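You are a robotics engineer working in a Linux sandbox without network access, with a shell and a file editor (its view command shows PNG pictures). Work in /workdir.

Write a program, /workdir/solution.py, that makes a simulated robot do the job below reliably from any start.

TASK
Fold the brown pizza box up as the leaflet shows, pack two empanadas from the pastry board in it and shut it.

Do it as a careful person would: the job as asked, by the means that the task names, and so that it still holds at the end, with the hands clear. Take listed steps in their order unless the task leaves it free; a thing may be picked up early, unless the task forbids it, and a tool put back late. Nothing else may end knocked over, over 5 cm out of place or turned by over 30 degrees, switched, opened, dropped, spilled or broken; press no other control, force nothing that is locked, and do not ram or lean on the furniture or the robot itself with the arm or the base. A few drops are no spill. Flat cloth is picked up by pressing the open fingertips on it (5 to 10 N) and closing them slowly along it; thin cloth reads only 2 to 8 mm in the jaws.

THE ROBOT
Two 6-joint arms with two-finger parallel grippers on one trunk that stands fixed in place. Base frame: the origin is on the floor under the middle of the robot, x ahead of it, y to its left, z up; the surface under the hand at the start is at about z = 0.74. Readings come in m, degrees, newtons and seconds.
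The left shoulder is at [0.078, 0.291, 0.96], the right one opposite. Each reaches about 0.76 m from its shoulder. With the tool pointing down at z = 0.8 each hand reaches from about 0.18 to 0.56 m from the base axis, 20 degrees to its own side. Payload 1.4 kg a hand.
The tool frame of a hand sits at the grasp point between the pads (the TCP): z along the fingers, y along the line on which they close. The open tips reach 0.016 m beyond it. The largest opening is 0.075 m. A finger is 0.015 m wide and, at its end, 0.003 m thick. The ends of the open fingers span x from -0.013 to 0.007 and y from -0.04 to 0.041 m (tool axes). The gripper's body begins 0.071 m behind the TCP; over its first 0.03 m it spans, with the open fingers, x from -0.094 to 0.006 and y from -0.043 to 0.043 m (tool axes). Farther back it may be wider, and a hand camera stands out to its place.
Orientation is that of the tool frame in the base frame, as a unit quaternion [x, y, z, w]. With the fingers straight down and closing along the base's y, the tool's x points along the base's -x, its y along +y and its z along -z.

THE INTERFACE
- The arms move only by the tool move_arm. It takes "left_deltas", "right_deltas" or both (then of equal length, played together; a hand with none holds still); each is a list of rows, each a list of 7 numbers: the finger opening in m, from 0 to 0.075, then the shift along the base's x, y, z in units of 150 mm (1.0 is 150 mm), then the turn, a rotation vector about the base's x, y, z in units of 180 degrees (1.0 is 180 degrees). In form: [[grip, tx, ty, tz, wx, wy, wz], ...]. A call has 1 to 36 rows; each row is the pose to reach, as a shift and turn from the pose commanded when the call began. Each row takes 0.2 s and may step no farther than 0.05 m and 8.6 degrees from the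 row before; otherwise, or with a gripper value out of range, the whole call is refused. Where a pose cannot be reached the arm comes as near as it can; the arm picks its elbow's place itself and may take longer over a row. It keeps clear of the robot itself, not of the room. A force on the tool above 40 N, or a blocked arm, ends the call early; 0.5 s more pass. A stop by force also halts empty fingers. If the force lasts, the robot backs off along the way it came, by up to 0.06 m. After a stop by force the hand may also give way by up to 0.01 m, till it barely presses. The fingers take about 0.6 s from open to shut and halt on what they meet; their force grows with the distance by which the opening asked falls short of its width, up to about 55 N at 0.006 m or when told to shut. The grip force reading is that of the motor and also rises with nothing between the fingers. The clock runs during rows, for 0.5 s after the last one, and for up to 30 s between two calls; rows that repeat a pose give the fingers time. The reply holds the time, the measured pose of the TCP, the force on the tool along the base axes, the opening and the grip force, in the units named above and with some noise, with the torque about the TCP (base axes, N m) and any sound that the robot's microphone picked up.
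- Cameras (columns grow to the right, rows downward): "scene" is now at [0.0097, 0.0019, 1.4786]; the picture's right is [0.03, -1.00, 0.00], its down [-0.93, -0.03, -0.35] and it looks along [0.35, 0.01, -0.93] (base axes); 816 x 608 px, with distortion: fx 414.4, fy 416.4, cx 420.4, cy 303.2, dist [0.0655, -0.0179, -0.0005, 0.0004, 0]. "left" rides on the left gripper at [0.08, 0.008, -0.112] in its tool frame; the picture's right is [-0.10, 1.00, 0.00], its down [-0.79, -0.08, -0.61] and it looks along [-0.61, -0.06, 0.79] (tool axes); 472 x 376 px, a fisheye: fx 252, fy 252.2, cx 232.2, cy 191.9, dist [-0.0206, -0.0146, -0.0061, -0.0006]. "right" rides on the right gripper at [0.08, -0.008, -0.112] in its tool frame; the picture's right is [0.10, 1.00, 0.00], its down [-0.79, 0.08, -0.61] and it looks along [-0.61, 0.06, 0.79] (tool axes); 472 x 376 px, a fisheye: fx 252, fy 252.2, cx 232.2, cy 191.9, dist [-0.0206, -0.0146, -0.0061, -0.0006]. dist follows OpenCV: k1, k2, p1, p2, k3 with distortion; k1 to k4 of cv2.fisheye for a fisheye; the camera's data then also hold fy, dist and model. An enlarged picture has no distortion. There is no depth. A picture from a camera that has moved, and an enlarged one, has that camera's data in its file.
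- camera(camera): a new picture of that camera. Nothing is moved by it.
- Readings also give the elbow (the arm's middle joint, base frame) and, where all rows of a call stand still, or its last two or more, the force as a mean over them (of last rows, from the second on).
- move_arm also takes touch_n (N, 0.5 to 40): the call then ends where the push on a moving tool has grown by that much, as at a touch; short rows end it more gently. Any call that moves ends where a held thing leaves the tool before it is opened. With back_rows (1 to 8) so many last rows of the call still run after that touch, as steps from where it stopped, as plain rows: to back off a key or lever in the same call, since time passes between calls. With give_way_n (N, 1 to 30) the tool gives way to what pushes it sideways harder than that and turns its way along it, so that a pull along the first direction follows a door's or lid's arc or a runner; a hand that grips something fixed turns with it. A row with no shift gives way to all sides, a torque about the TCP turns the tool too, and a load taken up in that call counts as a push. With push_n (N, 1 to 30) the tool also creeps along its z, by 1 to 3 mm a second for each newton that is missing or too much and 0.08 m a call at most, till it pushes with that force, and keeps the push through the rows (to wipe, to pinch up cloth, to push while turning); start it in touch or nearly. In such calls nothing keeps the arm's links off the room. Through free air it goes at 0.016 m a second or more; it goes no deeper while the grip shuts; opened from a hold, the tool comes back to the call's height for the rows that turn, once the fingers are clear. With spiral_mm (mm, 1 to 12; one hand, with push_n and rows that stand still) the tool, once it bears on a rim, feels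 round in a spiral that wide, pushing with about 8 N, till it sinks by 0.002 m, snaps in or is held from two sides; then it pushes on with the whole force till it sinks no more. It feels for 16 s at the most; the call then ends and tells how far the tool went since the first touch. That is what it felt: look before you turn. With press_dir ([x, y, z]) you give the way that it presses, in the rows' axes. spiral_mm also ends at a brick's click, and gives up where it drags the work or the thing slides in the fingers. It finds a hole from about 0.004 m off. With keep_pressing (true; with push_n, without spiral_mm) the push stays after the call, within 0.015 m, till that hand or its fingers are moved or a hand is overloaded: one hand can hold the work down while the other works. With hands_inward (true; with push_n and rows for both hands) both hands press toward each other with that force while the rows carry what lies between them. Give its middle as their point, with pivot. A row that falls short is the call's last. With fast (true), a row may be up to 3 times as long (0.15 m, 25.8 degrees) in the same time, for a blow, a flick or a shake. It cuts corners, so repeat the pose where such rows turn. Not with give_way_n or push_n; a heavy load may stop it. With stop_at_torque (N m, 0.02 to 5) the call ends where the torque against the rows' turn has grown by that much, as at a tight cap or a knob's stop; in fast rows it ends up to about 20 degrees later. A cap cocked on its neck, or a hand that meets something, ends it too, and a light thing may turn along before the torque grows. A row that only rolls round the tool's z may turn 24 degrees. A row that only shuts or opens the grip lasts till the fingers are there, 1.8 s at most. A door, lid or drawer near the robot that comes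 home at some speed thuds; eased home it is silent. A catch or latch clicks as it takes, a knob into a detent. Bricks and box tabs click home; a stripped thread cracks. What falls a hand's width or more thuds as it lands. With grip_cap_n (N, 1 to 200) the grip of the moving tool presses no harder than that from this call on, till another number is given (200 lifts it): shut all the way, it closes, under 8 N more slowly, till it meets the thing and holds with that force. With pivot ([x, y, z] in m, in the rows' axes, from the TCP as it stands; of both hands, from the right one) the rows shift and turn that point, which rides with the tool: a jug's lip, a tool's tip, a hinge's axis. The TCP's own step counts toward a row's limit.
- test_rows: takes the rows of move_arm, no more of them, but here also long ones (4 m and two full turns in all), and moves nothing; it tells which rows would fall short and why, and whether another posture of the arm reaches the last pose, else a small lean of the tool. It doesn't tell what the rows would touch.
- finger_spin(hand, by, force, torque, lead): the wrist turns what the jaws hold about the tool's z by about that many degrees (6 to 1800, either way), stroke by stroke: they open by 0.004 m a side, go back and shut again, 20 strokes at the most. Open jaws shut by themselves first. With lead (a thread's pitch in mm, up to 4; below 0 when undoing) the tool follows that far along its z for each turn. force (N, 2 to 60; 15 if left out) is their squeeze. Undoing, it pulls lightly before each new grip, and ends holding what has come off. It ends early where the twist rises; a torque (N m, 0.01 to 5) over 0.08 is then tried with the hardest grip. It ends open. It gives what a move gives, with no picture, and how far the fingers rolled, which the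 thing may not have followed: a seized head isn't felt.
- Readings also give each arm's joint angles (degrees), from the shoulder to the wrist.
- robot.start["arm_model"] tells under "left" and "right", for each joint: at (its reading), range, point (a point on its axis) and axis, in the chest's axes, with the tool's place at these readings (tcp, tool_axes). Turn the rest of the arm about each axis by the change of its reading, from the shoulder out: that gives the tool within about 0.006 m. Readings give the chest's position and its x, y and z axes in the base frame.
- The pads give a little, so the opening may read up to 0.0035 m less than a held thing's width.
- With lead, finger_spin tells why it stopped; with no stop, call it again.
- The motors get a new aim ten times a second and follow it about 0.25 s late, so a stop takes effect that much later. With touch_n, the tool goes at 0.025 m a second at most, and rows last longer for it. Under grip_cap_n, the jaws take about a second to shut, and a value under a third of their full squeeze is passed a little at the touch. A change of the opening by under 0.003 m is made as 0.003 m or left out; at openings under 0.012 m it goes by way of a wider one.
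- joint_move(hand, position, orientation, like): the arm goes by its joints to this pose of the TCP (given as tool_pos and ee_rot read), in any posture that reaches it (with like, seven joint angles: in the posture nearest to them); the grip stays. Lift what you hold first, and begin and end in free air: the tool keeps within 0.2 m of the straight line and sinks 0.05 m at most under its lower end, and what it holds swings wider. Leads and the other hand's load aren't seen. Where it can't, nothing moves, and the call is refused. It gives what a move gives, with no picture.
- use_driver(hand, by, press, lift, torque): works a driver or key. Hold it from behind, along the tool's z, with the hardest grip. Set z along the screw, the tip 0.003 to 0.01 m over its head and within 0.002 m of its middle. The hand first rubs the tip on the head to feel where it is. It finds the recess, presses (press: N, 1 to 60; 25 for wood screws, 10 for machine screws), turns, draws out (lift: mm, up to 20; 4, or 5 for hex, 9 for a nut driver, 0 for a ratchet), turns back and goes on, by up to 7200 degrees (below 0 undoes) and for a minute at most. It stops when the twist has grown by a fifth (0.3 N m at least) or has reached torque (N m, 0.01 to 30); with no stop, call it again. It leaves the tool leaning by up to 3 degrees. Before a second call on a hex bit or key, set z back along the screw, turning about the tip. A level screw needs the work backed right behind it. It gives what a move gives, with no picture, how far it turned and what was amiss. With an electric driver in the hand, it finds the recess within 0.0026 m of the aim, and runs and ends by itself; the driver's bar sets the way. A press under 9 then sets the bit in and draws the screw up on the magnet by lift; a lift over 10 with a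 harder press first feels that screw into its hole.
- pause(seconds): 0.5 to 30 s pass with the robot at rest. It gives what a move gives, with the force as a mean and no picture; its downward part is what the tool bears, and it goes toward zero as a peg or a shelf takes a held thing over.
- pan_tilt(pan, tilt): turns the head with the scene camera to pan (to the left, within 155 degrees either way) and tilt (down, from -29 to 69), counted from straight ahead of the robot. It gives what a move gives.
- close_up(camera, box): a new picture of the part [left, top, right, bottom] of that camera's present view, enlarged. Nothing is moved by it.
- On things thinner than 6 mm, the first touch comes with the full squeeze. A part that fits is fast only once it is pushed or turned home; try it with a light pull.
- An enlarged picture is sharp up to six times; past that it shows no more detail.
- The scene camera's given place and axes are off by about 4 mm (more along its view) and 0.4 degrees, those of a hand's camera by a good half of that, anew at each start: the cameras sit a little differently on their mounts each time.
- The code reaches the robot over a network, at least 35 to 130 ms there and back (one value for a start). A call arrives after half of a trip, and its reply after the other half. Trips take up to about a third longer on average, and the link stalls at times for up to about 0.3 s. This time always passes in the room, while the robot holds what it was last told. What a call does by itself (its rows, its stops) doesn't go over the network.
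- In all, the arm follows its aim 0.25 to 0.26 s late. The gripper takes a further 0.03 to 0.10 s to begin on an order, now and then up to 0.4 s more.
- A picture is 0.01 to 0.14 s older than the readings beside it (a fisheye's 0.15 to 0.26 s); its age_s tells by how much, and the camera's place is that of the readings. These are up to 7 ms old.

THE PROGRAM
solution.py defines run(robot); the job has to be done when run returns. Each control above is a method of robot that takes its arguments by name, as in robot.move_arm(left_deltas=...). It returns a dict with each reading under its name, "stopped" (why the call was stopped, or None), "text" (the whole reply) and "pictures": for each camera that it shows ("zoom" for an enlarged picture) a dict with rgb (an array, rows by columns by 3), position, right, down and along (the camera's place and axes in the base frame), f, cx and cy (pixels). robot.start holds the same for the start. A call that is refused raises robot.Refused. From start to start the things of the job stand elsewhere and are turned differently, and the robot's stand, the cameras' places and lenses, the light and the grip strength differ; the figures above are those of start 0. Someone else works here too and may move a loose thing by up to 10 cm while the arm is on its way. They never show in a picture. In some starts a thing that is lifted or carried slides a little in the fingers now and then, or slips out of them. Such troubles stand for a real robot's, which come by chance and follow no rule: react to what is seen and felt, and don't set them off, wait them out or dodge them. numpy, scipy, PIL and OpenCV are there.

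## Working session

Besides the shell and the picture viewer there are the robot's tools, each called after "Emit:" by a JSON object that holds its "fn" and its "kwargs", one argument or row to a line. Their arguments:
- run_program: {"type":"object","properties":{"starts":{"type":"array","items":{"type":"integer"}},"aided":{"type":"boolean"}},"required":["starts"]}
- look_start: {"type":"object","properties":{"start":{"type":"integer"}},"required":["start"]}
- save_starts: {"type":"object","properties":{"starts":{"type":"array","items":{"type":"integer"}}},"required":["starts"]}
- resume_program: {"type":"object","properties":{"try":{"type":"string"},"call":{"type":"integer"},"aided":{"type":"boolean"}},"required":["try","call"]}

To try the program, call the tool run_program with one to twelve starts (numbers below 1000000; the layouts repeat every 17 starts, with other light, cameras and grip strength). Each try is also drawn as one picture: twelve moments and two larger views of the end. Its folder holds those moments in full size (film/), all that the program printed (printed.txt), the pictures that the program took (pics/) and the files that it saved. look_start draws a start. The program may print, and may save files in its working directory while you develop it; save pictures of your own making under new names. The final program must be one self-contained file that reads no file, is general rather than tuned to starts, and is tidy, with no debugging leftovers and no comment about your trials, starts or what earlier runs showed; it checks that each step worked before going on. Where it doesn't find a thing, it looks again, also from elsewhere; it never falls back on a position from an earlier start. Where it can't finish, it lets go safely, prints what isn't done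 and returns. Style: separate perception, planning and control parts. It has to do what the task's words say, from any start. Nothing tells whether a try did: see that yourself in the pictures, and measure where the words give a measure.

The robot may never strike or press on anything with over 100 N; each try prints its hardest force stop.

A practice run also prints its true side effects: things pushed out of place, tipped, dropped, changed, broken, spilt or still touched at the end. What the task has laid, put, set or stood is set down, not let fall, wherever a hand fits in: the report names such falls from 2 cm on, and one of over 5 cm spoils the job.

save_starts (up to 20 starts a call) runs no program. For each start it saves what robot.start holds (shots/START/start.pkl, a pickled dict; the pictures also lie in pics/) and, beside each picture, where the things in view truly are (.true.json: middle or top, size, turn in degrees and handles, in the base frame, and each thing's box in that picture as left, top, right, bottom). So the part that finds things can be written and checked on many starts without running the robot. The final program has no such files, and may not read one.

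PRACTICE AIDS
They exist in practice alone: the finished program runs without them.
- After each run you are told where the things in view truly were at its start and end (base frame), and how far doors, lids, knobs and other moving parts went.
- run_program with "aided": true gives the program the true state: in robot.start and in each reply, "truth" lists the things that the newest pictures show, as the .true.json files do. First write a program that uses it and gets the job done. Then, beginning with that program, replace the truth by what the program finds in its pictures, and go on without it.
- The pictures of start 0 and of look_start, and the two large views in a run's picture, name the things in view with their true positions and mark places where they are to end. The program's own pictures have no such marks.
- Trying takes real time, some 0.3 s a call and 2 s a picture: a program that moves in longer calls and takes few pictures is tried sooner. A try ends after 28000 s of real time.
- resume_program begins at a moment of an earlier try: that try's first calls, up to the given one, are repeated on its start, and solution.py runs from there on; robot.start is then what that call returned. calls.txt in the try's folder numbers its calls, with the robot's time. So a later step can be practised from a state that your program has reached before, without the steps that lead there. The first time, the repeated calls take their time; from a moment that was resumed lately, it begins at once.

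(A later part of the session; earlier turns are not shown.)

```bash
cd /workdir && sed -n 331,621p src/e_strokes.py; cat src/f_planning.py
```

```text
class EarFold(Stroke):
    """The shut fingers swing an ear in, low at its foot, and on till it nearly lies along its side.

    The hand turns along with the ear, by at most `swivel` to either side of its bearing.
    """

    def __init__(self, *stance, side, end, swivel):
        super().__init__(*stance)
        self.side, self.ear, self.swivel = side + " side", f"{side} {end} ear", swivel
        self.signs = np.array([SIDES[side], 1 if end == "back" else -1])
        self.first = min(self.box.angles[self.ear] - 18, 50)

    def behind(self, angle, z=11, scoop=14, rows=2):
        c, s = cos_sin(angle)
        along, onward = self.signs * (-s, c), self.signs * (-c, -s)
        place = self.signs * (HALF_U, SIDE_V) + 45 * along - 4 * onward
        camera = self.camera + np.clip(self.signs.prod() * (angle - 90), -self.swivel, self.swivel)
        return Stroke(self.hand, self.box, camera, self.lean, 0).at(
            (*place, z), force=(*onward * (angle > max(0, self.first)), 0), rows=rows, tilt=-scoop * onward,
            folds={self.ear: max(angle, self.first + 18) + 4, self.side: 88})

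    def keys(self):
        return [self.behind(self.first, 85, 0, 0), *map(self.behind, (self.first, 20, 90, 168)),
                self.behind(65, 85, 0, 0)]

    def run(self, bot):
        self.go(bot, self.behind(self.first, rows=0))
        bot.settle(self.hand, 1)
        self.go(bot, *map(self.behind, np.linspace(self.first, 90, 7)[1:]))
        self.go(bot, *map(self.behind, np.linspace(90, 168, 5)[1:]))
        self.go(bot, *map(self.behind, (145, 120, 95, 75)), self.behind(65, 85, 0, 0))


class Straighten(FlapStroke):
    """Pushes a side that has sagged back upright."""

    def __init__(self, *stance, **details):
        super().__init__(*stance, **details)
        self.touches = ()

    def keys(self):
        upright = {self.panel: 92}
        return [self.across(34, 80), self.across(30, 32), self.across(4, 32, (-3, 0), folds=upright)]

    def run(self, bot):
        self.go(bot, self.across(30, 32), self.across(4.5, 32, rows=3), self.across(1.5, 32, (-3, 0), rows=3))
        self.go(bot, self.across(5.5, 32, rows=3), self.across(18, 34, rows=3), self.across(18, 85))


class FrontWall(Stroke):
    """Rolls the front wall up and the inner wall over it, and presses its tabs into their slots."""

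    touches = ("front wall", "wall top", "inner wall")
    INNER = np.array([0, 1])
    MIDDLE = -73        # of the finished wall

    def on(self, v, z, opening=0, force=(0, 0), rows=0, finger=INNER, grip=None):
        return self.at((0, v, z), opening, finger, (0, *force), rows, grip=grip)

    def under_edge(self, angle, inward, onward, under):
        c, s = cos_sin(angle)
        return self.on(-HALF_V - 91 * c, 91 * s - under, 0, (inward * c + onward * s, onward * c - inward * s), 2)

    def over(self, angle, opening, force, radius=31):
        """The inner finger on the inner wall, which points `angle` from straight up."""
        (c, s), (half_c, half_s) = cos_sin(angle), cos_sin(angle / 2)
        return self.on(-HALF_V + WALL_TOP * half_s + radius * s - 3 * c, 44.7 + WALL_TOP * half_c + radius * c + 2 * s,
                       opening, (force * c, -force * s), 3)

    def edge(self):
        return self.box.local(self.box.corners()["inner wall"][2:].mean(0))[1:]

    @property
    def rolled(self):
        return sum(self.box.angles[name] for name in self.touches)

    def keys(self):
        v, z = self.edge()
        return [self.on(v - 14, max(85, z + 25)), self.on(v - 14, max(z - 12, 0)), self.over(0, 0, 4),
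                self.on(-52, 46, 12, (0, -26)), self.over(105, 50, 5), self.on(self.MIDDLE, 14, 34, finger=None)]

    def run(self, bot):
        clicks = bot.clicks
        if self.rolled < 245:
            if self.rolled < 130:
                self.raise_wall(bot)
            self.crease_top(bot)
            self.tuck(bot)
        for _ in range(2):
            self.latch(bot, clicks)
            if bot.clicks > clicks:
                break
        if bot.clicks > clicks:
            self.go(bot, self.on(self.MIDDLE, 62, 30, rows=5, finger=None), self.on(-72, 60, rows=5))
            bot.settle(self.hand, 1)
            self.go(bot, *(self.on(-72, 47, 0, (0, -force), 4) for force in (4, 10, 15)))
            self.go(bot, self.on(-72, 48, rows=3), self.on(-72, 85))
        else:
            self.go(bot, self.on(-80, 20, WIDEST, rows=5, finger=None), self.on(-80, 90, WIDEST, finger=None))

    def raise_wall(self, bot):
        v, z = self.edge()
        reached, z = np.degrees(atan2(z, -HALF_V - v)), max(z - 12, 0)
        self.go(bot, self.on(v - 14, z + 9))
        bot.settle(self.hand, 1)
        self.go(bot, self.on(v - 14, z, 0, (0, -1), 3), self.on(v - 3, z, 0, (2, -1), 3),
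                self.on(v - 3, z, 0, (5 if reached < 15 else 2, 0), 3))
        if reached < 15 and self.where(bot)[1] > v + 15:
            raise Setback("the fingers slid over the edge")
        for part in (((10, 5, 1.2, 6), (18, 5, 1.2, 6), (27, 4, 1.2, 6)), ((38, 3, 1.6, 7), (50, 2, 1.6, 9)),
                     ((62, 1, 2, 12), (74, 1, 2, 12), (86, 1, 2, 12))):
            if part[-1][0] > reached + 3:
                self.go(bot, *(self.under_edge(*row) for row in part if row[0] > reached + 3))
        self.go(bot, self.over(20, 0, 3.5))

    def crease_top(self, bot):
        """Lays the inner wall level, then irons it next to the wall's top, which would not bend by itself."""
        for angle, opening, force in ((45, 25, 4), (70, 22, 4.5), (88, 22, 4.5)):
            self.go(bot, self.over(angle, opening, force))
        v = np.clip(self.where(bot, self.INNER)[1], -54, -44)
        for force in (8, 14, 20, 26):
            self.go(bot, self.on(v, 46, v + 64, (0, -force), 3))
            if self.where(bot, self.INNER)[2] < 38:
                break
        self.go(bot, self.on(v, 50, v + 64, (0, -3), 3))
        self.go(bot, self.on(v, 50, 50, (0, -3), 4))

    def tuck(self, bot):
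        for row in ((105, 50, 5, 31), (122, 46, 5, 31), (140, 36, 5, 33), (160, 26, 4, 35)):
            self.go(bot, self.over(*row))
        for cap in (20, 30, 45):
            self.go(bot, self.on(self.MIDDLE, 14, 14, (0, 1), 3, None, SHUT),
                    self.on(self.MIDDLE, 14, 10, (0, 1), 5, None, SHUT), cap=cap)
            if bot.arms[self.hand].opening < 10.5:
                break
        self.go(bot, self.on(self.MIDDLE, 14, 20, rows=4, finger=None), self.on(self.MIDDLE, 14, 34, rows=4, finger=None))

    def latch(self, bot, clicks):
        """Pinches the doubled wall and drags it down."""
        self.go(bot, self.on(self.MIDDLE, 27, 24, finger=None), speed=40)
        self.go(bot, self.on(self.MIDDLE, 27, 10, rows=8, finger=None, grip=SHUT), cap=12)
        for force in (12, 20, 26, 32):
            self.go(bot, self.on(self.MIDDLE, 14, 10, (0, -force), 4, None, SHUT))
            if bot.clicks >= clicks + 2:
                break
        self.go(bot, self.on(self.MIDDLE, 14, 30, rows=5, finger=None), cap=NO_CAP)


class RaiseLid(Stroke):
    """Takes the lid by a wing and swings it up and back again, which creases the back wall."""

    def __init__(self, *stance, side):
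        super().__init__(*stance)
        self.sign, self.touches = SIDES[side], (side + " wing",)

    def on_wing(self, angle, opening, rows=0, pull=0, out=0, up=22):
        c, s = cos_sin(angle)
        force = np.array([0, pull * c - 0.7 * s, pull * s + 0.7 * c]) * (pull > 0)
        return self.at((self.sign * (79.3 + out), HALF_V + 146 * c - up * s, 146 * s + up * c - 6.5), opening,
                       force=force, rows=rows, folds={"back wall": min(angle, 90)} if angle else None)

    def keys(self):
        return [self.on_wing(0, 44, out=14, up=88), self.on_wing(0, 44, out=14, up=19),
                *(self.on_wing(angle, 10) for angle in (50, 96))]

    def run(self, bot):
        self.go(bot, self.on_wing(0, 44, out=14, up=19))
        self.go(bot, self.on_wing(0, 14, 5, out=2, up=20))
        held = self.go(bot, self.on_wing(0, SHUT, 6), cap=7)
        for angles in ((6, 14, 24, 34), (46, 58, 70), (80, 90, 96)):
            held = held and self.go(bot, *(self.on_wing(angle, SHUT, 2, 1) for angle in angles))
        if held:
            self.go(bot, *(self.on_wing(angle, SHUT, 2, pull) for angle, pull in ((88, 1), (76, 0.5), (64, 0), (54, 0))))
        aim = bot.arms[self.hand].aim
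        self.go(bot, Aim(aim.tcp + 14 * self.sign * self.box.axes[:, 0], aim.axes, 44, rows=6), cap=NO_CAP)
        self.rise(bot, 80)


class Pick(Stroke):
    """Takes an empanada gently by its long sides; the camera's bearing and the lean count in the room."""

    on_board = True

    def around(self, up, opening, rows=0):
        axes = leaning(self.lean) @ turn(Z, self.camera - 180) @ DOWN
        return Aim(np.r_[self.empanada.middle, self.empanada.foot + 4.5 + up] - axes @ TIP, axes, opening, rows=rows)

    def keys(self):
        return [self.around(65, WIDEST), self.around(0, WIDEST)]

    def run(self, bot):
        self.go(bot, self.around(36, WIDEST))
        bot.settle(self.hand)
        self.go(bot, self.around(0, WIDEST), speed=80)
        bot.settle(self.hand, 2)
        self.go(bot, self.around(0, SHUT, 12), cap=3)
        up = self.box.origin[2] + Place.CARRY - self.empanada.foot - 4.5
        if not (30 < bot.arms[self.hand].opening < 60 and self.go(bot, self.around(up, SHUT), speed=80)):
            raise Setback("the empanada is not in the fingers")


class Place(Stroke):
    """Sets the held empanada down along the box, at `spot`."""

    CARRY = 68

    def keys(self):
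        return [self.at((*self.spot, self.CARRY), grip=SHUT), self.at((*self.spot, 7), 56)]

    def run(self, bot):
        if not self.go(bot, self.at((*self.spot, 11), grip=SHUT), speed=80):
            raise Setback("the empanada slipped")
        bot.settle(self.hand)
        opening = bot.arms[self.hand].opening + 9
        self.go(bot, self.at((*self.spot, 6.5), grip=SHUT, rows=2), self.at((*self.spot, 6.5), opening, rows=4))
        self.go(bot, self.at((*self.spot, 75), opening), speed=80, cap=NO_CAP)


def on_lid(back_wall, lid, along, inside):
    """The (v, z) of a point `along` from the lid's crease and `inside` of its plane."""
    (c, s), (lid_c, lid_s) = cos_sin(back_wall), cos_sin(back_wall + lid)
    return np.array([HALF_V + WALL * c + along * lid_c - inside * lid_s,
                     CARD / 2 + WALL * s + along * lid_s + inside * lid_c])


def swung(angle):
    return {"back wall": min(angle, 90), "lid": max(angle - 90, 0)}


class Hook(Stroke):
    """One finger leads the lid by its edge; the other one stands beside the far wing."""

    touches = ("lid", "flap", "far wing")

    def at_edge(self, angle, opening, u=50, force=(0, 0, 0), rows=0, back=0, up=0):
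        v, z = on_lid(*swung(angle).values(), LID_LENGTH, -3) - 26 * np.array(cos_sin(max(angle, 90 - self.lean[1])))
        return self.at((u, v + back, z + up), opening, (-1, 0), force, rows, folds=swung(angle))

    @property
    def first(self):
        return self.box.angles["back wall"] + self.box.angles["lid"]

    def keys(self):
        return [self.at_edge(self.first, 68, back=30, up=45), self.at_edge(self.first, 68, back=22),
                self.at_edge(90, 68), self.at_edge(120, 68), self.at_edge(120, 68),
                self.at_edge(120, 46, 40, (-7.5, 0, -2.4)), self.at_edge(159, 46, 40, (-2, 0, -2))]


class Guide(Stroke):
    """The shut fingers first keep the box from sliding, then lead the near wing in."""

    touches = ("near wing", "lid", "flap")

    def in_front(self, u, v, z, lean=45):
        return Stroke(self.hand, self.box, 180, (-10, -lean), 0).at((u, v, z))

    def on_wing(self, lid, wing, radius, force=0, rows=0, up=0):
        c, s = cos_sin(wing)
        v, z = on_lid(90, lid, 100, radius * s)
        return self.at((-80.5 - radius * c, v, z + up), force=(force, 0, 0), rows=rows, folds=swung(90 + lid))

    def hover(self):
        return self.in_front(50, -105, 85)

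    def keys(self):
        return [*[self.in_front(50, -82, 36)] * 4, self.on_wing(31, 0, 40, up=10), self.on_wing(31, 96, 22, 7.5),
                self.on_wing(69, 96, 17, 2, up=8)]


class LidPress(Stroke):
    """The shut fingers press the lid down close to its crease, where it still gives way to a nudge."""

    def on(self, angle, force=0, pull=0, rows=3):
        c, s = cos_sin(angle)
        return self.at((0, 75 - 45 * c + 3 * s, 44.6 + 45 * s + 2 * c), rows=rows,
                       force=(0, pull - force * s, -force * c - 0.4 * s))

    def keys(self):
        return [self.at((0, 40, 115)), self.on(15, 10), self.on(15, 10)]


class Nudge(Stroke):
    """The shut fingers push the lid's flap off the top of the front wall."""

    touches = ("flap",)

    def on(self, v, z, force=0, rows=0):
        return self.at((0, v, z), force=(0, force, 0), rows=rows)

    def keys(self):
        return [self.on(-125, 85), self.on(-125, 85), self.on(-68, 58, 4)]


# ---------------------------------------------------------------------------------------
# Planning: how to hold the hands, how to get them there, and where the box has to lie
# ---------------------------------------------------------------------------------------

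def stances(cameras, leans_u, leans_v):
    """All (camera, lean, cost); the first value of each list is the best one."""
    return [(camera, (u, v), abs(camera - cameras[0]) / 60 + np.hypot(u - leans_u[0], v - leans_v[0]) / 20)
            for camera in cameras for u in leans_u for v in leans_v if np.hypot(u, v) <= 46]


def level_stances(cameras, leans):
    """Stances that keep both fingertips at one height: they lean toward the camera's side, or away."""
    return [(camera, lean * np.array(cos_sin(camera)), 0.3 * i + abs(lean - leans[0]) / 15)
            for i, camera in enumerate(cameras) for lean in leans]


def holders(hand, box, spots, force):
    sign = 1 if hand == "left" else -1
    cameras = (135, 90, 180, 240) if hand == "left" else (230, 120, 180, 270, 320)
    return [Hold(hand, box, camera, lean, cost + 0.3 * i, spot=spot, force=force) for i, spot in enumerate(spots)
            for camera, lean, cost in stances(cameras, (0, -20, 15), (10 * sign, 25 * sign))]


class Planner:
    """`spare` is 1 when planning ahead, for a box that may yet end up a little off, and else 0."""

    IDEAL = np.array([385, 90, 8])
    PLACES = np.array(list(itertools.product(range(250, 500, 15), range(-30, 241, 30), range(-25, 36, 10))))
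    PARK = {"left": (260, 450, 980), "right": (260, -450, 980)}

    def __init__(self, arms):
        self.arms, self.surroundings = arms, None

    def shapes(self, stroke, spare):
        """The arm at each of the stroke's keys, as it will be and as it is commanded; None if one won't do."""
        arm, keys = self.arms[stroke.hand], stroke.keys()
        aims, postures = [stroke.hover(), *keys] if type(stroke).hover is not Stroke.hover else keys, []
        for aim in aims:
            q = arm.chain.joints(aim.tcp, aim.axes)
            postures.append((q, arm.pushing(q, aim.wrench)))
            if not (arm.allows(q, 4 + 2 * spare) and arm.allows(postures[-1][1], 2 + 2 * spare)):
                return None
        shapes = []
        for aim, (q, pushing) in zip(aims, postures):
            shape = Shape(arm.chain.linkage(q), aim.opening)
            both = [shape, Shape(arm.chain.linkage(pushing), aim.opening)] if aim.wrench.any() else [shape] * 2
            if (min(s.shelf_gap for s in both) < 8 * spare
                    or not self.surroundings.clear_of(shape.hand, 8 + 6 * spare, stroke.on_board)
                    or not self.surroundings.on_table(shape.hand, 5 * spare)
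                    or (aim.box or stroke.box).distance(shape.above_tips, stroke.touches) < 0.8):
                return None
            shapes.append(both)
        return shapes[-len(keys):]

    def choose(self, teams, spare=0):
        """The cheapest strokes, one for each role of a team, that reach and keep clear of everything."""
        shapes = lru_cache(None)(lambda stroke: self.shapes(stroke, spare))
        teams = [team for team in teams if all(any(map(shapes, role)) for role in team)]
        choices = sorted((strokes for team in teams for strokes in itertools.product(*team)),
                         key=lambda strokes: sum(stroke.cost for stroke in strokes))
        best, widest = None, 10 + 4 * spare
        for strokes in itertools.islice((strokes for strokes in choices if all(map(shapes, strokes))), 400):
            if len(strokes) == 1:
                return strokes
            first, second = map(shapes, strokes)
            gap = np.inf
            for a, b in reversed(list(itertools.zip_longest(first, second, fillvalue=second[-1]))):
                gap = min(gap, *(p.gap(q) for p, q in zip(a, b)))
                if gap < widest:
                    break
            if gap >= 18:
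                return strokes
            if gap > widest:
                best, widest = strokes, gap
        return best

    def reaches(self, teams, spare):
        return any(all(any(self.shapes(stroke, spare) for stroke in role) for role in team) for team in teams)

    def route(self, hand, aim, box):
        """Goals that take a hand, which is already clear of the box, to an aim."""
        arm, still = self.arms[hand], self.arms[other(hand)].shape
        start, end = arm.goal[0], arm.chain.joints(aim.tcp, aim.axes)
        if not arm.allows(end, 1.5):
            raise Setback(f"the {hand} hand cannot reach")

        def moved(q, up=0, swing=0):
            linkage = arm.chain.linkage(q + swing * np.radians(25 if hand == "left" else -25) * np.eye(6)[0])
            return np.clip(arm.chain.joints(linkage.tcp + up * Z, linkage.axes), *(arm.chain.limits + [0.1, -0.1]).T
                           + arm.offsets)

        def room(q):
            shape = Shape(arm.chain.linkage(q), max(aim.opening, arm.opening))
            return np.array([shape.gap(still) - 20, box.distance(shape.hand) - 15, shape.shelf_gap,
                             shape.hand[:, 2].min() - box.origin[2] - 55,
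                             0 if self.surroundings is None or self.surroundings.clear_of(shape.hand, 8) else -20])

        middle, needed, best = (start + end) / 2, np.minimum(np.minimum(room(start), room(end)), 0), (-np.inf, None)
        for vias in ([], [moved(middle, 70)], [moved(end, 60)], [moved(start, 80), moved(end, 80)], [moved(end, 0, 1)],
                     [moved(start, 0, 1), moved(end, 0, 1)], [moved(start, 80, 1), moved(end, 80, 1)],
                     [moved(start, 150), moved(end, 150)], [moved(start, 150, 1), moved(end, 150)]):
            path = []
            for a, b in zip([start, *vias], [*vias, end]):
                length = norm(arm.chain.linkage(b).tcp - arm.chain.linkage(a).tcp)
                rows = 1 + int(max(length / 36, np.abs(b - a).max() / 0.11))
                path += [a + t * (b - a) for t in (easing(rows) if b is end else np.arange(1, rows + 1) / rows)]
            best = max(best, (min((room(q) - needed).min() for q in path), path), key=lambda pair: pair[0])
            if best[0] > -3:
                break
        note("route", hand, round(best[0]), len(best[1])) if best[0] <= -3 else None
        if best[0] < -10:
            raise Setback(f"no free way for the {hand} hand")
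        return [(q, aim.opening, NO_WRENCH) for q in best[1]]

    def lies_free(self, box, margin):
        """Whether the box's floor is on the known table, and all of the box clear of other things."""
        corners = box.corners()
        rim = np.vstack([np.linspace(c, np.roll(c, 1, 0), 8).reshape(-1, 3) for c in corners.values()])
        return self.surroundings.on_table(corners["floor"], margin) and self.surroundings.clear_of(rim, margin)

    def way(self, box, goal, packed):
        """A stroke that moves the box to the goal."""
        (x, y, yaw), (goal_x, goal_y, goal_yaw) = box.place, goal.place
        for via in ([], [box.placed(goal_x, goal_y, yaw)], [box.placed(x, y, goal_yaw)], [box.placed(x, goal_y, yaw)]):
            way = [box, *via, goal]
            if not all(self.lies_free(box.placed(*a.place + t * (b.place - a.place)), 2)
                       for a, b in zip(way, way[1:]) for t in (0.35, 0.7, 1)):
                continue
            if packed:
                strokes = [Tow("right", box, *stance, way=way[1:]) for stance in level_stances((180,), (10, 0, 22, 32))]
            else:
                strokes = [Drag(hand, box, camera, lean, cost + i / 2, spot=spot, way=way[1:])
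                           for hand, cameras in (("left", (135, 90, 180, 225)), ("right", (225, 180, 270)))
                           for i, spot in enumerate([(0, 0), (0, 25 if hand == "left" else -25)])
                           if self.arms[hand].offsets.any()
                           for camera, lean, cost in level_stances(cameras, (0, 12, 24, 34, -12))]
            chosen = self.choose([(strokes,)])
            if chosen:
                return chosen[0]
        return None

    def relocation(self, box, needs, packed):
        """A stroke that brings the box to where the longest run of the coming needs can be met.

        A need is a function that gives the teams for a box, and the creases' angles at that time.
        """
        weights = np.array([1, 0.7, 2.5])
        costs = (np.linalg.norm((self.PLACES - self.IDEAL) * weights, axis=1)
                 + 0.4 * np.linalg.norm((self.PLACES - box.place) * weights, axis=1))
        for spare in (1, 0):
            best, most, patience = None, 0, 120
            for place in self.PLACES[np.argsort(costs)]:
                goal = box.placed(*place)

                def met(index):
                    teams, angles = needs[index]
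                    state, check = goal.folded(angles), self.reaches if index else self.choose
                    return self.lies_free(state, 8 + 6 * spare) and check(teams(state), spare)

                if not self.lies_free(goal, 8):
                    continue
                stroke = all(map(met, range(most, -1, -1))) and self.way(box, goal, packed)
                if stroke:
                    best, most = stroke, next((i for i in range(most + 1, len(needs)) if not met(i)), len(needs))
                patience -= bool(best)
                if most == len(needs) or not patience:
                    break
            if best:
                note("relocation", best, best.way[-1].place, "spare", spare, "serves", most, "of", len(needs))
                return best
        return None
```

```bash
cd /workdir && cat src/g_job.py
```

```text
# ---------------------------------------------------------------------------------------
# The job
# ---------------------------------------------------------------------------------------

class Step:
    """A part of the job: when it is done, which strokes may do it, and what they should leave.

    `teams` gives alternatives; each is a list of strokes for the working hand, and maybe one for the other.
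    """

    tries, needed = 4, True
    result = {}         # the creases as the step should leave them
    watch = {}          # the creases to measure after each attempt, with their least and most angle
    stages = ({},)      # the states in which it calls for different strokes
    upset = False       # the last attempt was broken off

    def perform(self, job, stroke, holder=None):
        if holder:
            job.bring(holder)
            holder.run(job.bot)
        job.bring(stroke, self.watch if isinstance(stroke, Pinch) else None)
        stroke.run(job.bot)
        if isinstance(stroke, Pinch):
            job.box = job.glance(stroke.hand, self.watch)
        else:
            job.park(stroke.hand)
            job.look(self.watch, self.result)


def pinches(kind, box, panel, asides=(0,)):
    along_u = PANELS[panel].outward[0] == 0
    cameras = {"left": (180,) if along_u else (90, 270), "right": (180,) if along_u else (270, 90)}
    usual = "right" if panel == "inner wall" else "left"
    return [([kind(hand, box, camera, lean, cost + i / 4 + (hand != usual) / 2, panel=panel, aside=aside)
              for hand in HANDS for i, aside in enumerate(asides)
              for camera, lean, cost in level_stances(cameras[hand], (0, 10, -8, 20))],)]


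class LiftInnerWall(Step):
    what, tries = "lift the inner wall's edge off the table", 5
    result, watch = {"inner wall": 10}, {"inner wall": (0, 40)}

    def done(self, job):
        return job.box.angles["inner wall"] >= 6

    def teams(self, box):
        return pinches(FirstLift, box, "inner wall", (0, -15))


class RaiseSide(Step):
    tries = 8

    def __init__(self, side):
        self.what, self.sign, self.panel = f"raise the {side} side", SIDES[side], side + " side"
        ears = [f"{side} {end} ear" for end in ("front", "back")]
        self.result = {self.panel: 86, **dict.fromkeys(ears, -20)}
        self.watch = {self.panel: (0, 95), **dict.fromkeys(ears, (-50, 0))}
        self.stages = ({self.panel: 0}, {self.panel: 12})

    def done(self, job):
        return job.box.angles[self.panel] >= 79

    def teams(self, box):
        if box.angles[self.panel] < (20 if self.upset else 5):
            return pinches(FirstLift, box, self.panel, (0, 20, -20))
        teams = []
        for hand, way, cameras in (("left", 1, (90, 270, 135, 225, 180)), ("right", -1, (270, 90, 225, 135, 180))):
            sweeps = [Sweep(hand, box, camera, lean, cost + i / 2 + (way < 0) / 2, panel=self.panel, aside=way * aside)
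                      for i, aside in enumerate((10, 40))
                      for camera, lean, cost in stances(cameras if self.sign > 0 else cameras[:2],
                                                        (0, 12 * self.sign), (0, 15 * way, 30 * way))]
            spots = [(u, -way * v) for v in (15, 40) for u in (0, -20 * self.sign)]
            teams.append((sweeps, holders(other(hand), box, spots, 24)))
        return teams


class FoldEar(Step):
    def __init__(self, side, end):
        self.what, self.side, self.end = f"fold the {side} {end} ear in", side, end
        self.ear = f"{side} {end} ear"
        self.result, self.watch = {self.ear: 87}, {self.ear: (-50, 100), side + " side": (55, 95)}

    def done(self, job):
        return job.box.angles[self.ear] >= 72

    def teams(self, box):
        way, teams = 1 if self.end == "back" else -1, []
        bearings = ((180 + 90 * way, 0), (180 + 70 * way, 0), (180 + 55 * way, 0), (180, 55), (180 - 20 * way, 50))
        for hand, outward in (("left", 1), ("right", -1)):
            folds = [EarFold(hand, box, camera, lean, cost + i / 4 + (outward != way), side=self.side, end=self.end,
                             swivel=swivel) for i, (bearing, swivel) in enumerate(bearings)
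                     for camera, lean, cost in stances((bearing,), (0, -9, 6), np.array([0, 12, 22, -8]) * outward)]
            spots = [(0, -95 * way)] if outward == way else [(-u * SIDES[self.side], 100 * way) for u in (45, 62)]
            teams.append((folds, holders(other(hand), box, spots, 20)))
        return teams


class StraightenSide(Step):
    tries, needed = 2, False

    def __init__(self, side):
        self.what, self.sign, self.panel = f"straighten the {side} side", SIDES[side], side + " side"
        self.result, self.watch, self.stages = {self.panel: 86}, {self.panel: (55, 95)}, ({self.panel: 72},)

    def done(self, job):
        return job.box.angles[self.panel] >= 82

    def teams(self, box):
        return [([Straighten(hand, box, *stance, panel=self.panel, aside=35 * way)
                  for stance in stances(cameras, (14 * self.sign, 5 * self.sign), (0, 15 * way, 30 * way))],
                 holders(other(hand), box, [(0, -95 * way)], 20))
                for hand, way, cameras in (("right", -1, (270, 125, 235, 180)), ("left", 1, (90, 235, 125, 180)))]


class CloseFront(Step):
    what, tries = "fold the front wall over and click its tabs in", 5
    result = {"front wall": 89.5, "wall top": 87, "inner wall": 92.5, "near side": 89.5, "far side": 89.5,
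              **{f"{side} {end} ear": 88 for side in SIDES for end in ("front", "back")}}
    watch = {"front wall": (0, 95), "wall top": (0, 100), "inner wall": (0, 115)}

    def done(self, job):
        return job.bot.clicks > 0 and sum(job.box.angles[name] for name in self.watch) > 245

    def teams(self, box):
        if self.upset and sum(box.angles[name] for name in self.watch) < 15:
            return pinches(FirstLift, box, "inner wall", (-15, -20, 0))
        rolls = [FrontWall("right", box, *stance) for stance in level_stances((180,), (12, 0, 25))]
        return [(rolls, holders("left", box, [(0, 50), (0, 35), (0, 95)], 24))]


class BendFlap(Step):
    """The wings are left springy: rubbing on the sides, they are what keeps the lid shut."""

    tries = 9

    def __init__(self, panel, enough):
        self.what, self.panel, self.enough = f"bend the lid's {panel} up", panel, enough
        self.result, self.watch = {panel: enough + 6}, {panel: (0, 100)}
        self.stages = ({panel: 0}, {panel: 25})

    def done(self, job):
        return job.box.angles[self.panel] >= self.enough

    def teams(self, box):
        kind = FirstLift if box.angles[self.panel] < 13 else Curl
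        return pinches(kind, box, self.panel, (0, -15) if self.panel == "flap" else (10, 20))


class CreaseBackWall(Step):
    what = "crease the back wall"
    result, watch = {"back wall": 31}, {"back wall": (0, 70), "lid": (0, 50), "near wing": (20, 95)}

    def done(self, job):
        return job.box.angles["back wall"] >= 20

    def teams(self, box):
        lifts = [RaiseLid("left", box, camera, lean, cost + (side == "far"), side=side) for side, sign in SIDES.items()
                 for camera, lean, cost in stances((90, 270), (8 * sign, 0), (0, 10))]
        holds = [Hold("right", box, *stance, spot=(0, -15), force=15)
                 for stance in stances((180,), (0, -15), (-35, -25, -42))]
        return [(lifts, holds)]


class Pack(Step):
    what, tries = "pack two empanadas", 6
    SPOTS = ((32, 3), (-32, 3))

    def done(self, job):
        return len(job.packed()) >= 2

    def teams(self, box, spots=SPOTS[:1], lean=24):
        return [([Place("right", box, camera, lean * np.array(cos_sin(camera)), i, spot=spot)
                  for spot in spots for i, camera in enumerate((270, 90))],)]

    def perform(self, job, _):
        if not job.carried:
            self.pick(job)
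        taken = [job.box.local([*e.middle, 0])[0] for e in job.packed()]
        spots = [max(self.SPOTS, key=lambda spot: min([abs(spot[0] - u) for u in taken], default=spot[0]))]
        place = job.planner.choose(self.teams(job.box, spots, norm(job.carried.lean)))
        if not place:
            raise Setback("no way to set the empanada down")
        job.carry(place[0])
        place[0].run(job.bot)
        job.carried = None
        job.park("right")
        job.look(whole=True)

    @staticmethod
    def pick(job):
        picks = [Pick("right", job.box, camera, lean, cost + norm(e.middle - job.box.origin[:2]) / 200, empanada=e)
                 for e in job.empanadas if not any(e is packed for packed in job.packed())
                 for camera, lean, cost in level_stances((e.yaw + 180, e.yaw), (24, 14, 32, 4))]
        chosen = job.planner.choose([(picks,)])
        if not chosen:
            raise Setback("no empanada is seen within reach")
        pick = chosen[0]
        job.travel("right", pick.hover())
        pick.empanada = job.eyes.empanada_under("right", pick.empanada)
        pick.camera += wrap(2 * (pick.empanada.yaw - pick.camera)) / 2
        pick.run(job.bot)
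        job.carried = pick


class ShutLid(Step):
    what, tries = "shut the lid", 6
    result, stages = {"back wall": 90, "lid": 92}, ({}, {"back wall": 90, "lid": 72, "near wing": 87, "far wing": 87})
    watch = {"back wall": (15, 93), "lid": (0, 93), "near wing": (10, 90), "far wing": (10, 90)}
    SQUEEZE = 7.5

    def done(self, job):
        return job.box.angles["back wall"] > 85 and job.box.angles["lid"] > 86

    def teams(self, box):
        if box.angles["back wall"] + box.angles["lid"] > 148:
            return [([LidPress("left", box, *stance) for stance in stances((180, 150), (0, -12), (10, 22))],
                     [Nudge("right", box, *stance) for stance in stances((180,), (-7, -20), (-44, -35))])]
        return [([Hook("left", box, *stance) for stance in stances((238,), (4, -4), (10, 18, 4, 26))],
                 [Guide("right", box, *stance) for stance in stances((270,), (-12, -5), (-10, -20, -30))])]

    def perform(self, job, left, right):
        if isinstance(left, Hook):
            self.tuck_wings(job, left, right)
            guess = self.stages[1]
        else:
            self.press_home(job, left, right)
            guess = {**self.stages[1], **self.result}
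        job.park("left")
        job.look(self.watch, guess)

    def tuck_wings(self, job, hook, guide):
        bot, squeeze = job.bot, self.SQUEEZE

        def both(left, right):
            bot.move({"left": left, "right": right})
            note_move(bot, hook)
            note_move(bot, guide)

        job.bring(guide)
        guide.go(bot, guide.in_front(50, -98, 38), guide.in_front(50, -82, 36))
        job.bring(hook)
        hook.go(bot, hook.at_edge(hook.first, 68, back=22))
        hook.go(bot, *(hook.at_edge(angle, 68, force=(0, -0.8, 0), rows=2)
                       for angle in (hook.first, *(a for a in (45, 58, 70, 80, 90) if a > hook.first))))
        hook.go(bot, *(hook.at_edge(angle, 68, force=(0, -back, -down), rows=3)
                       for angle, back, down in ((100, 1.4, 0.5), (110, 1.2, 1.4), (120, 0.6, 2.4))
                       if angle > min(hook.first, 119)))
        guide.go(bot, guide.in_front(50, -100, 45), guide.in_front(-60, -140, 90, 35))
        guide.go(bot, guide.at((-122, -70, 125)), guide.on_wing(31, 0, 40, up=10))
        both([hook.at_edge(120, 50, force=(0, -0.6, -2.4), rows=4)], [guide.on_wing(31, 42, 25, rows=4)])
        rows = ((50, 60, 1.5), (46, 72, 3.5), (42, 84, 5.5), (40, 96, squeeze))
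        both([hook.at_edge(120, 46, u, (-force, -0.3, -2.4), 3) for u, _, force in rows],
             [guide.on_wing(31, wing, 22, force, 3) for _, wing, force in rows])
        for angles, force in (((38, 45), squeeze), ((52, 60), 5), ((69,), 2)):
            both([hook.at_edge(90 + angle, 46, 40, (-force, -0.8, -2), 3) for angle in angles],
                 [guide.on_wing(angle, 96, 22 if angle < 55 else 17, force, 3) for angle in angles])
        both([hook.at_edge(159, 46, 40, (-1, -1, -2), 2), hook.at_edge(159, 62, 40, (0, -1, -2), 4)],
             [guide.on_wing(69, 90, 17, 1, 2), guide.on_wing(69, 30, 19, rows=4, up=20)])
        guide.go(bot, guide.at((-122, -110, 120)))
        job.park("right", only=True)
        hook.go(bot, hook.at_edge(159, 62, 40, rows=3, up=2), hook.at_edge(155, 62, 40, rows=3, up=10),
                hook.at_edge(150, 62, 40, rows=4, up=60))

    @staticmethod
    def press_home(job, press, nudge):
        bot = job.bot
        job.bring(press)
        press.go(bot, press.on(60, rows=0), press.on(30), press.on(19, 3), press.on(15, 6), press.on(15, 10))
        press.go(bot, press.on(15, 3.5, -1))
        job.bring(nudge)
        nudge.go(bot, nudge.on(-85, 56))
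        bot.settle("right", 1)
        for v, force in ((-70, 1.5), (-66, 3), (-64, 4)):
            nudge.go(bot, nudge.on(v, 56, force, 4))
            press.go(bot, press.on(15, 3.5, -0.6 * force))
        press.go(bot, press.on(10, 7, -2), press.on(8, 10, -2))
        nudge.go(bot, nudge.on(-100, 60), nudge.on(-150, 90))
        press.go(bot, press.on(3, 10, -1, 4), press.on(0, 14, -1, 4), press.on(0, 20, -1, 4))
        press.go(bot, press.on(0), press.on(10), press.at((0, 30, 120)))


def make_steps():
    return [LiftInnerWall(), RaiseSide("far"), RaiseSide("near"),
            *(FoldEar(side, end) for side in ("near", "far") for end in ("back", "front")),
            StraightenSide("far"), StraightenSide("near"), CloseFront(),
            BendFlap("far wing", 46), BendFlap("near wing", 40), BendFlap("flap", 84),
            CreaseBackWall(), Pack(), ShutLid()]


class Job:
    TABLE = 740.0
    GAZES = ((15, 62), (40, 55), (-20, 55), (10, 45))       # pan and tilt

    def __init__(self, robot):
        self.bot = Bot(robot)
        self.eyes, self.planner = Eyes(self.bot), Planner(self.bot.arms)
        self.box, self.empanadas, self.carried = Box((400, 100, self.TABLE), 0), [], None
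        self.table_edges = None
        self.sightings = {hand: ([], []) for hand in HANDS}
        self.steps = make_steps()

    def prepare(self):
        self.persist("find the box", self.survey)
        nearer = min(HANDS, key=lambda hand: norm(self.bot.arms[hand].chain.base - self.box.origin))
        self.persist("calibrate an arm", lambda: self.calibrate(nearer))
        first_place = self.box.origin
        self.persist("move the box within reach", self.relocate)
        for hand in (other(nearer), nearer) if norm(self.box.origin - first_place) > 60 else (other(nearer),):
            self.persist("calibrate an arm", lambda: self.calibrate(hand))

    def work(self):
        while self.steps:
            self.achieve(self.steps[0])
            self.steps.pop(0)

    def persist(self, what, action, tries=4):
        for _ in range(tries):
            try:
                return action()
            except Setback as setback:
                note("SETBACK", what, setback)
                self.recover()
        raise GiveUp(f"could not {what}")

    def achieve(self, step):
        for _ in range(step.tries):
            if step.done(self):
                return
            note_step(self, step)
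            try:
                step.perform(self, *self.strokes_for(step))
                step.upset = False
            except Setback as setback:
                note("SETBACK", step.what, setback)
                step.upset = True
                self.recover(step.watch, step.result)
        if step.needed and not step.done(self):
            raise GiveUp(f"could not {step.what}")

    def strokes_for(self, step):
        for _ in range(3):
            strokes = self.planner.choose(step.teams(self.box))
            if strokes:
                note("strokes", strokes)
                return strokes
            self.park()
            self.look(whole=True)
            self.relocate()
        raise Setback("the hands cannot reach")

    # Seeing

    def survey(self):
        self.park()
        for pan, tilt in self.GAZES:
            self.bot.call("pan_tilt", pan=pan, tilt=tilt)
            box = self.eyes.find_blank(self.TABLE)
            if box:
                self.box, rim = box, np.vstack(list(box.corners().values()))
                self.table_edges = (rim[:, 0].min() - 16, rim[:, 1].max() + 16)
                return self.look(whole=True)
        raise Setback("the blank is not seen")

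    def look(self, watch=None, guess=None, whole=False):
        self.box = self.eyes.box_from_above(self.box, watch or {}, guess or {})
        if whole:
            self.empanadas, self.planner.surroundings = self.eyes.table(self.box, *self.table_edges)
        note_look(self, "look", self.box, watch)

    def glance(self, hand, watch):
        box = self.eyes.box_from_hand(hand, self.box, watch or {})
        note_look(self, "glance " + hand, box, watch)
        return box

    def packed(self):
        return [e for e in self.empanadas if np.all(np.abs(self.box.local([*e.middle, 0])[:2]) < (56, 30))]

    def calibrate(self, hand):
        """Finds where the hand really is from its camera's views of the flat blank, and from a touch."""
        arm, (sightings, touches) = self.bot.arms[hand], self.sightings[hand]
        way, fresh = 1 if hand == "left" else -1, []
        for bearing, v in ((90, 60), (170, 20), (240, 110), (130, -20)):
            cameras = [180 + way * (bearing + more - 180) for more in (0, 20, -20)]
            views = [Peer(hand, self.box, camera, lean, cost + i / 2, place=(u, way * v, 72))
                     for i, u in enumerate((0, -50, 50))
                     for camera, lean, cost in stances(cameras, (0, -15, -30, 15), (0, 15 * way, 30 * way))]
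            chosen = self.planner.choose([(views,)], spare=1)
            if chosen:
                self.travel(hand, chosen[0].hover())
                self.bot.settle(hand, 1)
                fresh += self.eyes.sight_hand(hand, self.box)
        self.park(hand)
        before = self.box
        self.look()
        if len(fresh) < 3 or norm(self.box.place - before.place) > 3:
            raise Setback("too few views of the blank at rest")
        if arm.calibrate(sightings + fresh, touches) > 4:
            raise Setback("the views of the blank disagree")
        sightings += fresh
        chosen = self.planner.choose([(holders(hand, self.box, [(0, 20 * way), (-50, 60 * way)], 6),)])
        if chosen:
            self.bring(chosen[0])
            chosen[0].run(self.bot)
            touches.append((arm.joints - arm.offsets, self.TABLE + CARD - 0.5))
            arm.calibrate(sightings, touches)
            self.park(hand)

    # Moving

    def travel(self, hand, aim):
        self.bot.play({hand: self.planner.route(hand, aim, self.box)}, NO_CAP if aim.opening != SHUT else None)

    def bring(self, stroke, watch=None):
        """Takes the hand to the stroke's start, and sets the stroke by what the hand's camera sees there."""
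        self.travel(stroke.hand, stroke.hover())
        stroke.box = self.glance(stroke.hand, watch)

    def carry(self, place):
        arm, aim = self.bot.arms["right"], place.hover()
        kept = self.bot.move({"right": [aim]}, speed=120)
        if not kept or not 30 < arm.opening < 60:
            self.carried = None
            raise Setback("the empanada slipped")

    def lift(self, hand):
        """Takes the load off the hand and raises it straight up, clear of the walls."""
        arm = self.bot.arms[hand]
        aim = arm.aim
        up = self.TABLE + 80 - arm.shape.hand[:, 2].min()
        if up > 12 or aim.wrench.any():
            opening = SHUT if self.carried and hand == "right" else max(aim.opening, arm.opening + 8 * (aim.opening == SHUT))
            self.bot.move({hand: [Aim(aim.tcp, aim.axes, opening, rows=3),
                                  Aim(aim.tcp + max(up, 0) * Z, aim.axes, opening)]}, speed=120)

    def park(self, first="left", only=False):
        for hand in (first,) if only else (first, other(first)):
            arm, place = self.bot.arms[hand], np.array(self.planner.PARK[hand], float)
            self.lift(hand)
            if norm(arm.aim.tcp - place) > 40 and not (self.carried and hand == "right"):
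                self.travel(hand, Aim(place, DOWN))

    def relocate(self):
        needs, angles = [], {}
        for step in self.steps:
            needs += [(step.teams, {**angles, **stage}) for stage in (step.stages if needs else ({}, *step.stages[1:]))]
            angles = {**angles, **step.result}
        stroke = self.planner.relocation(self.box, needs, packed=bool(self.packed()))
        if not stroke:
            raise Setback("no place for the box")
        if norm((stroke.way[-1].place - self.box.place) * (1, 1, 2.5)) > 8:
            self.bring(stroke)
            stroke.run(self.bot)
            self.box = stroke.way[-1]
            self.park(stroke.hand)
            self.look()

    def recover(self, watch=None, guess=None):
        for first in HANDS * 2:
            try:
                self.park(first)
                return self.look(watch, guess, whole=True) if self.table_edges else None
            except Setback as setback:
                note("SETBACK in recovery", setback)
        raise GiveUp("could not get the hands clear and see the box again")


def run(robot):
    job = Job(robot)
    try:
        job.prepare()
        job.work()
    except GiveUp as reason:
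        print(f"Gave up: {reason}. Not done: {'; '.join(step.what for step in job.steps)}.")
```

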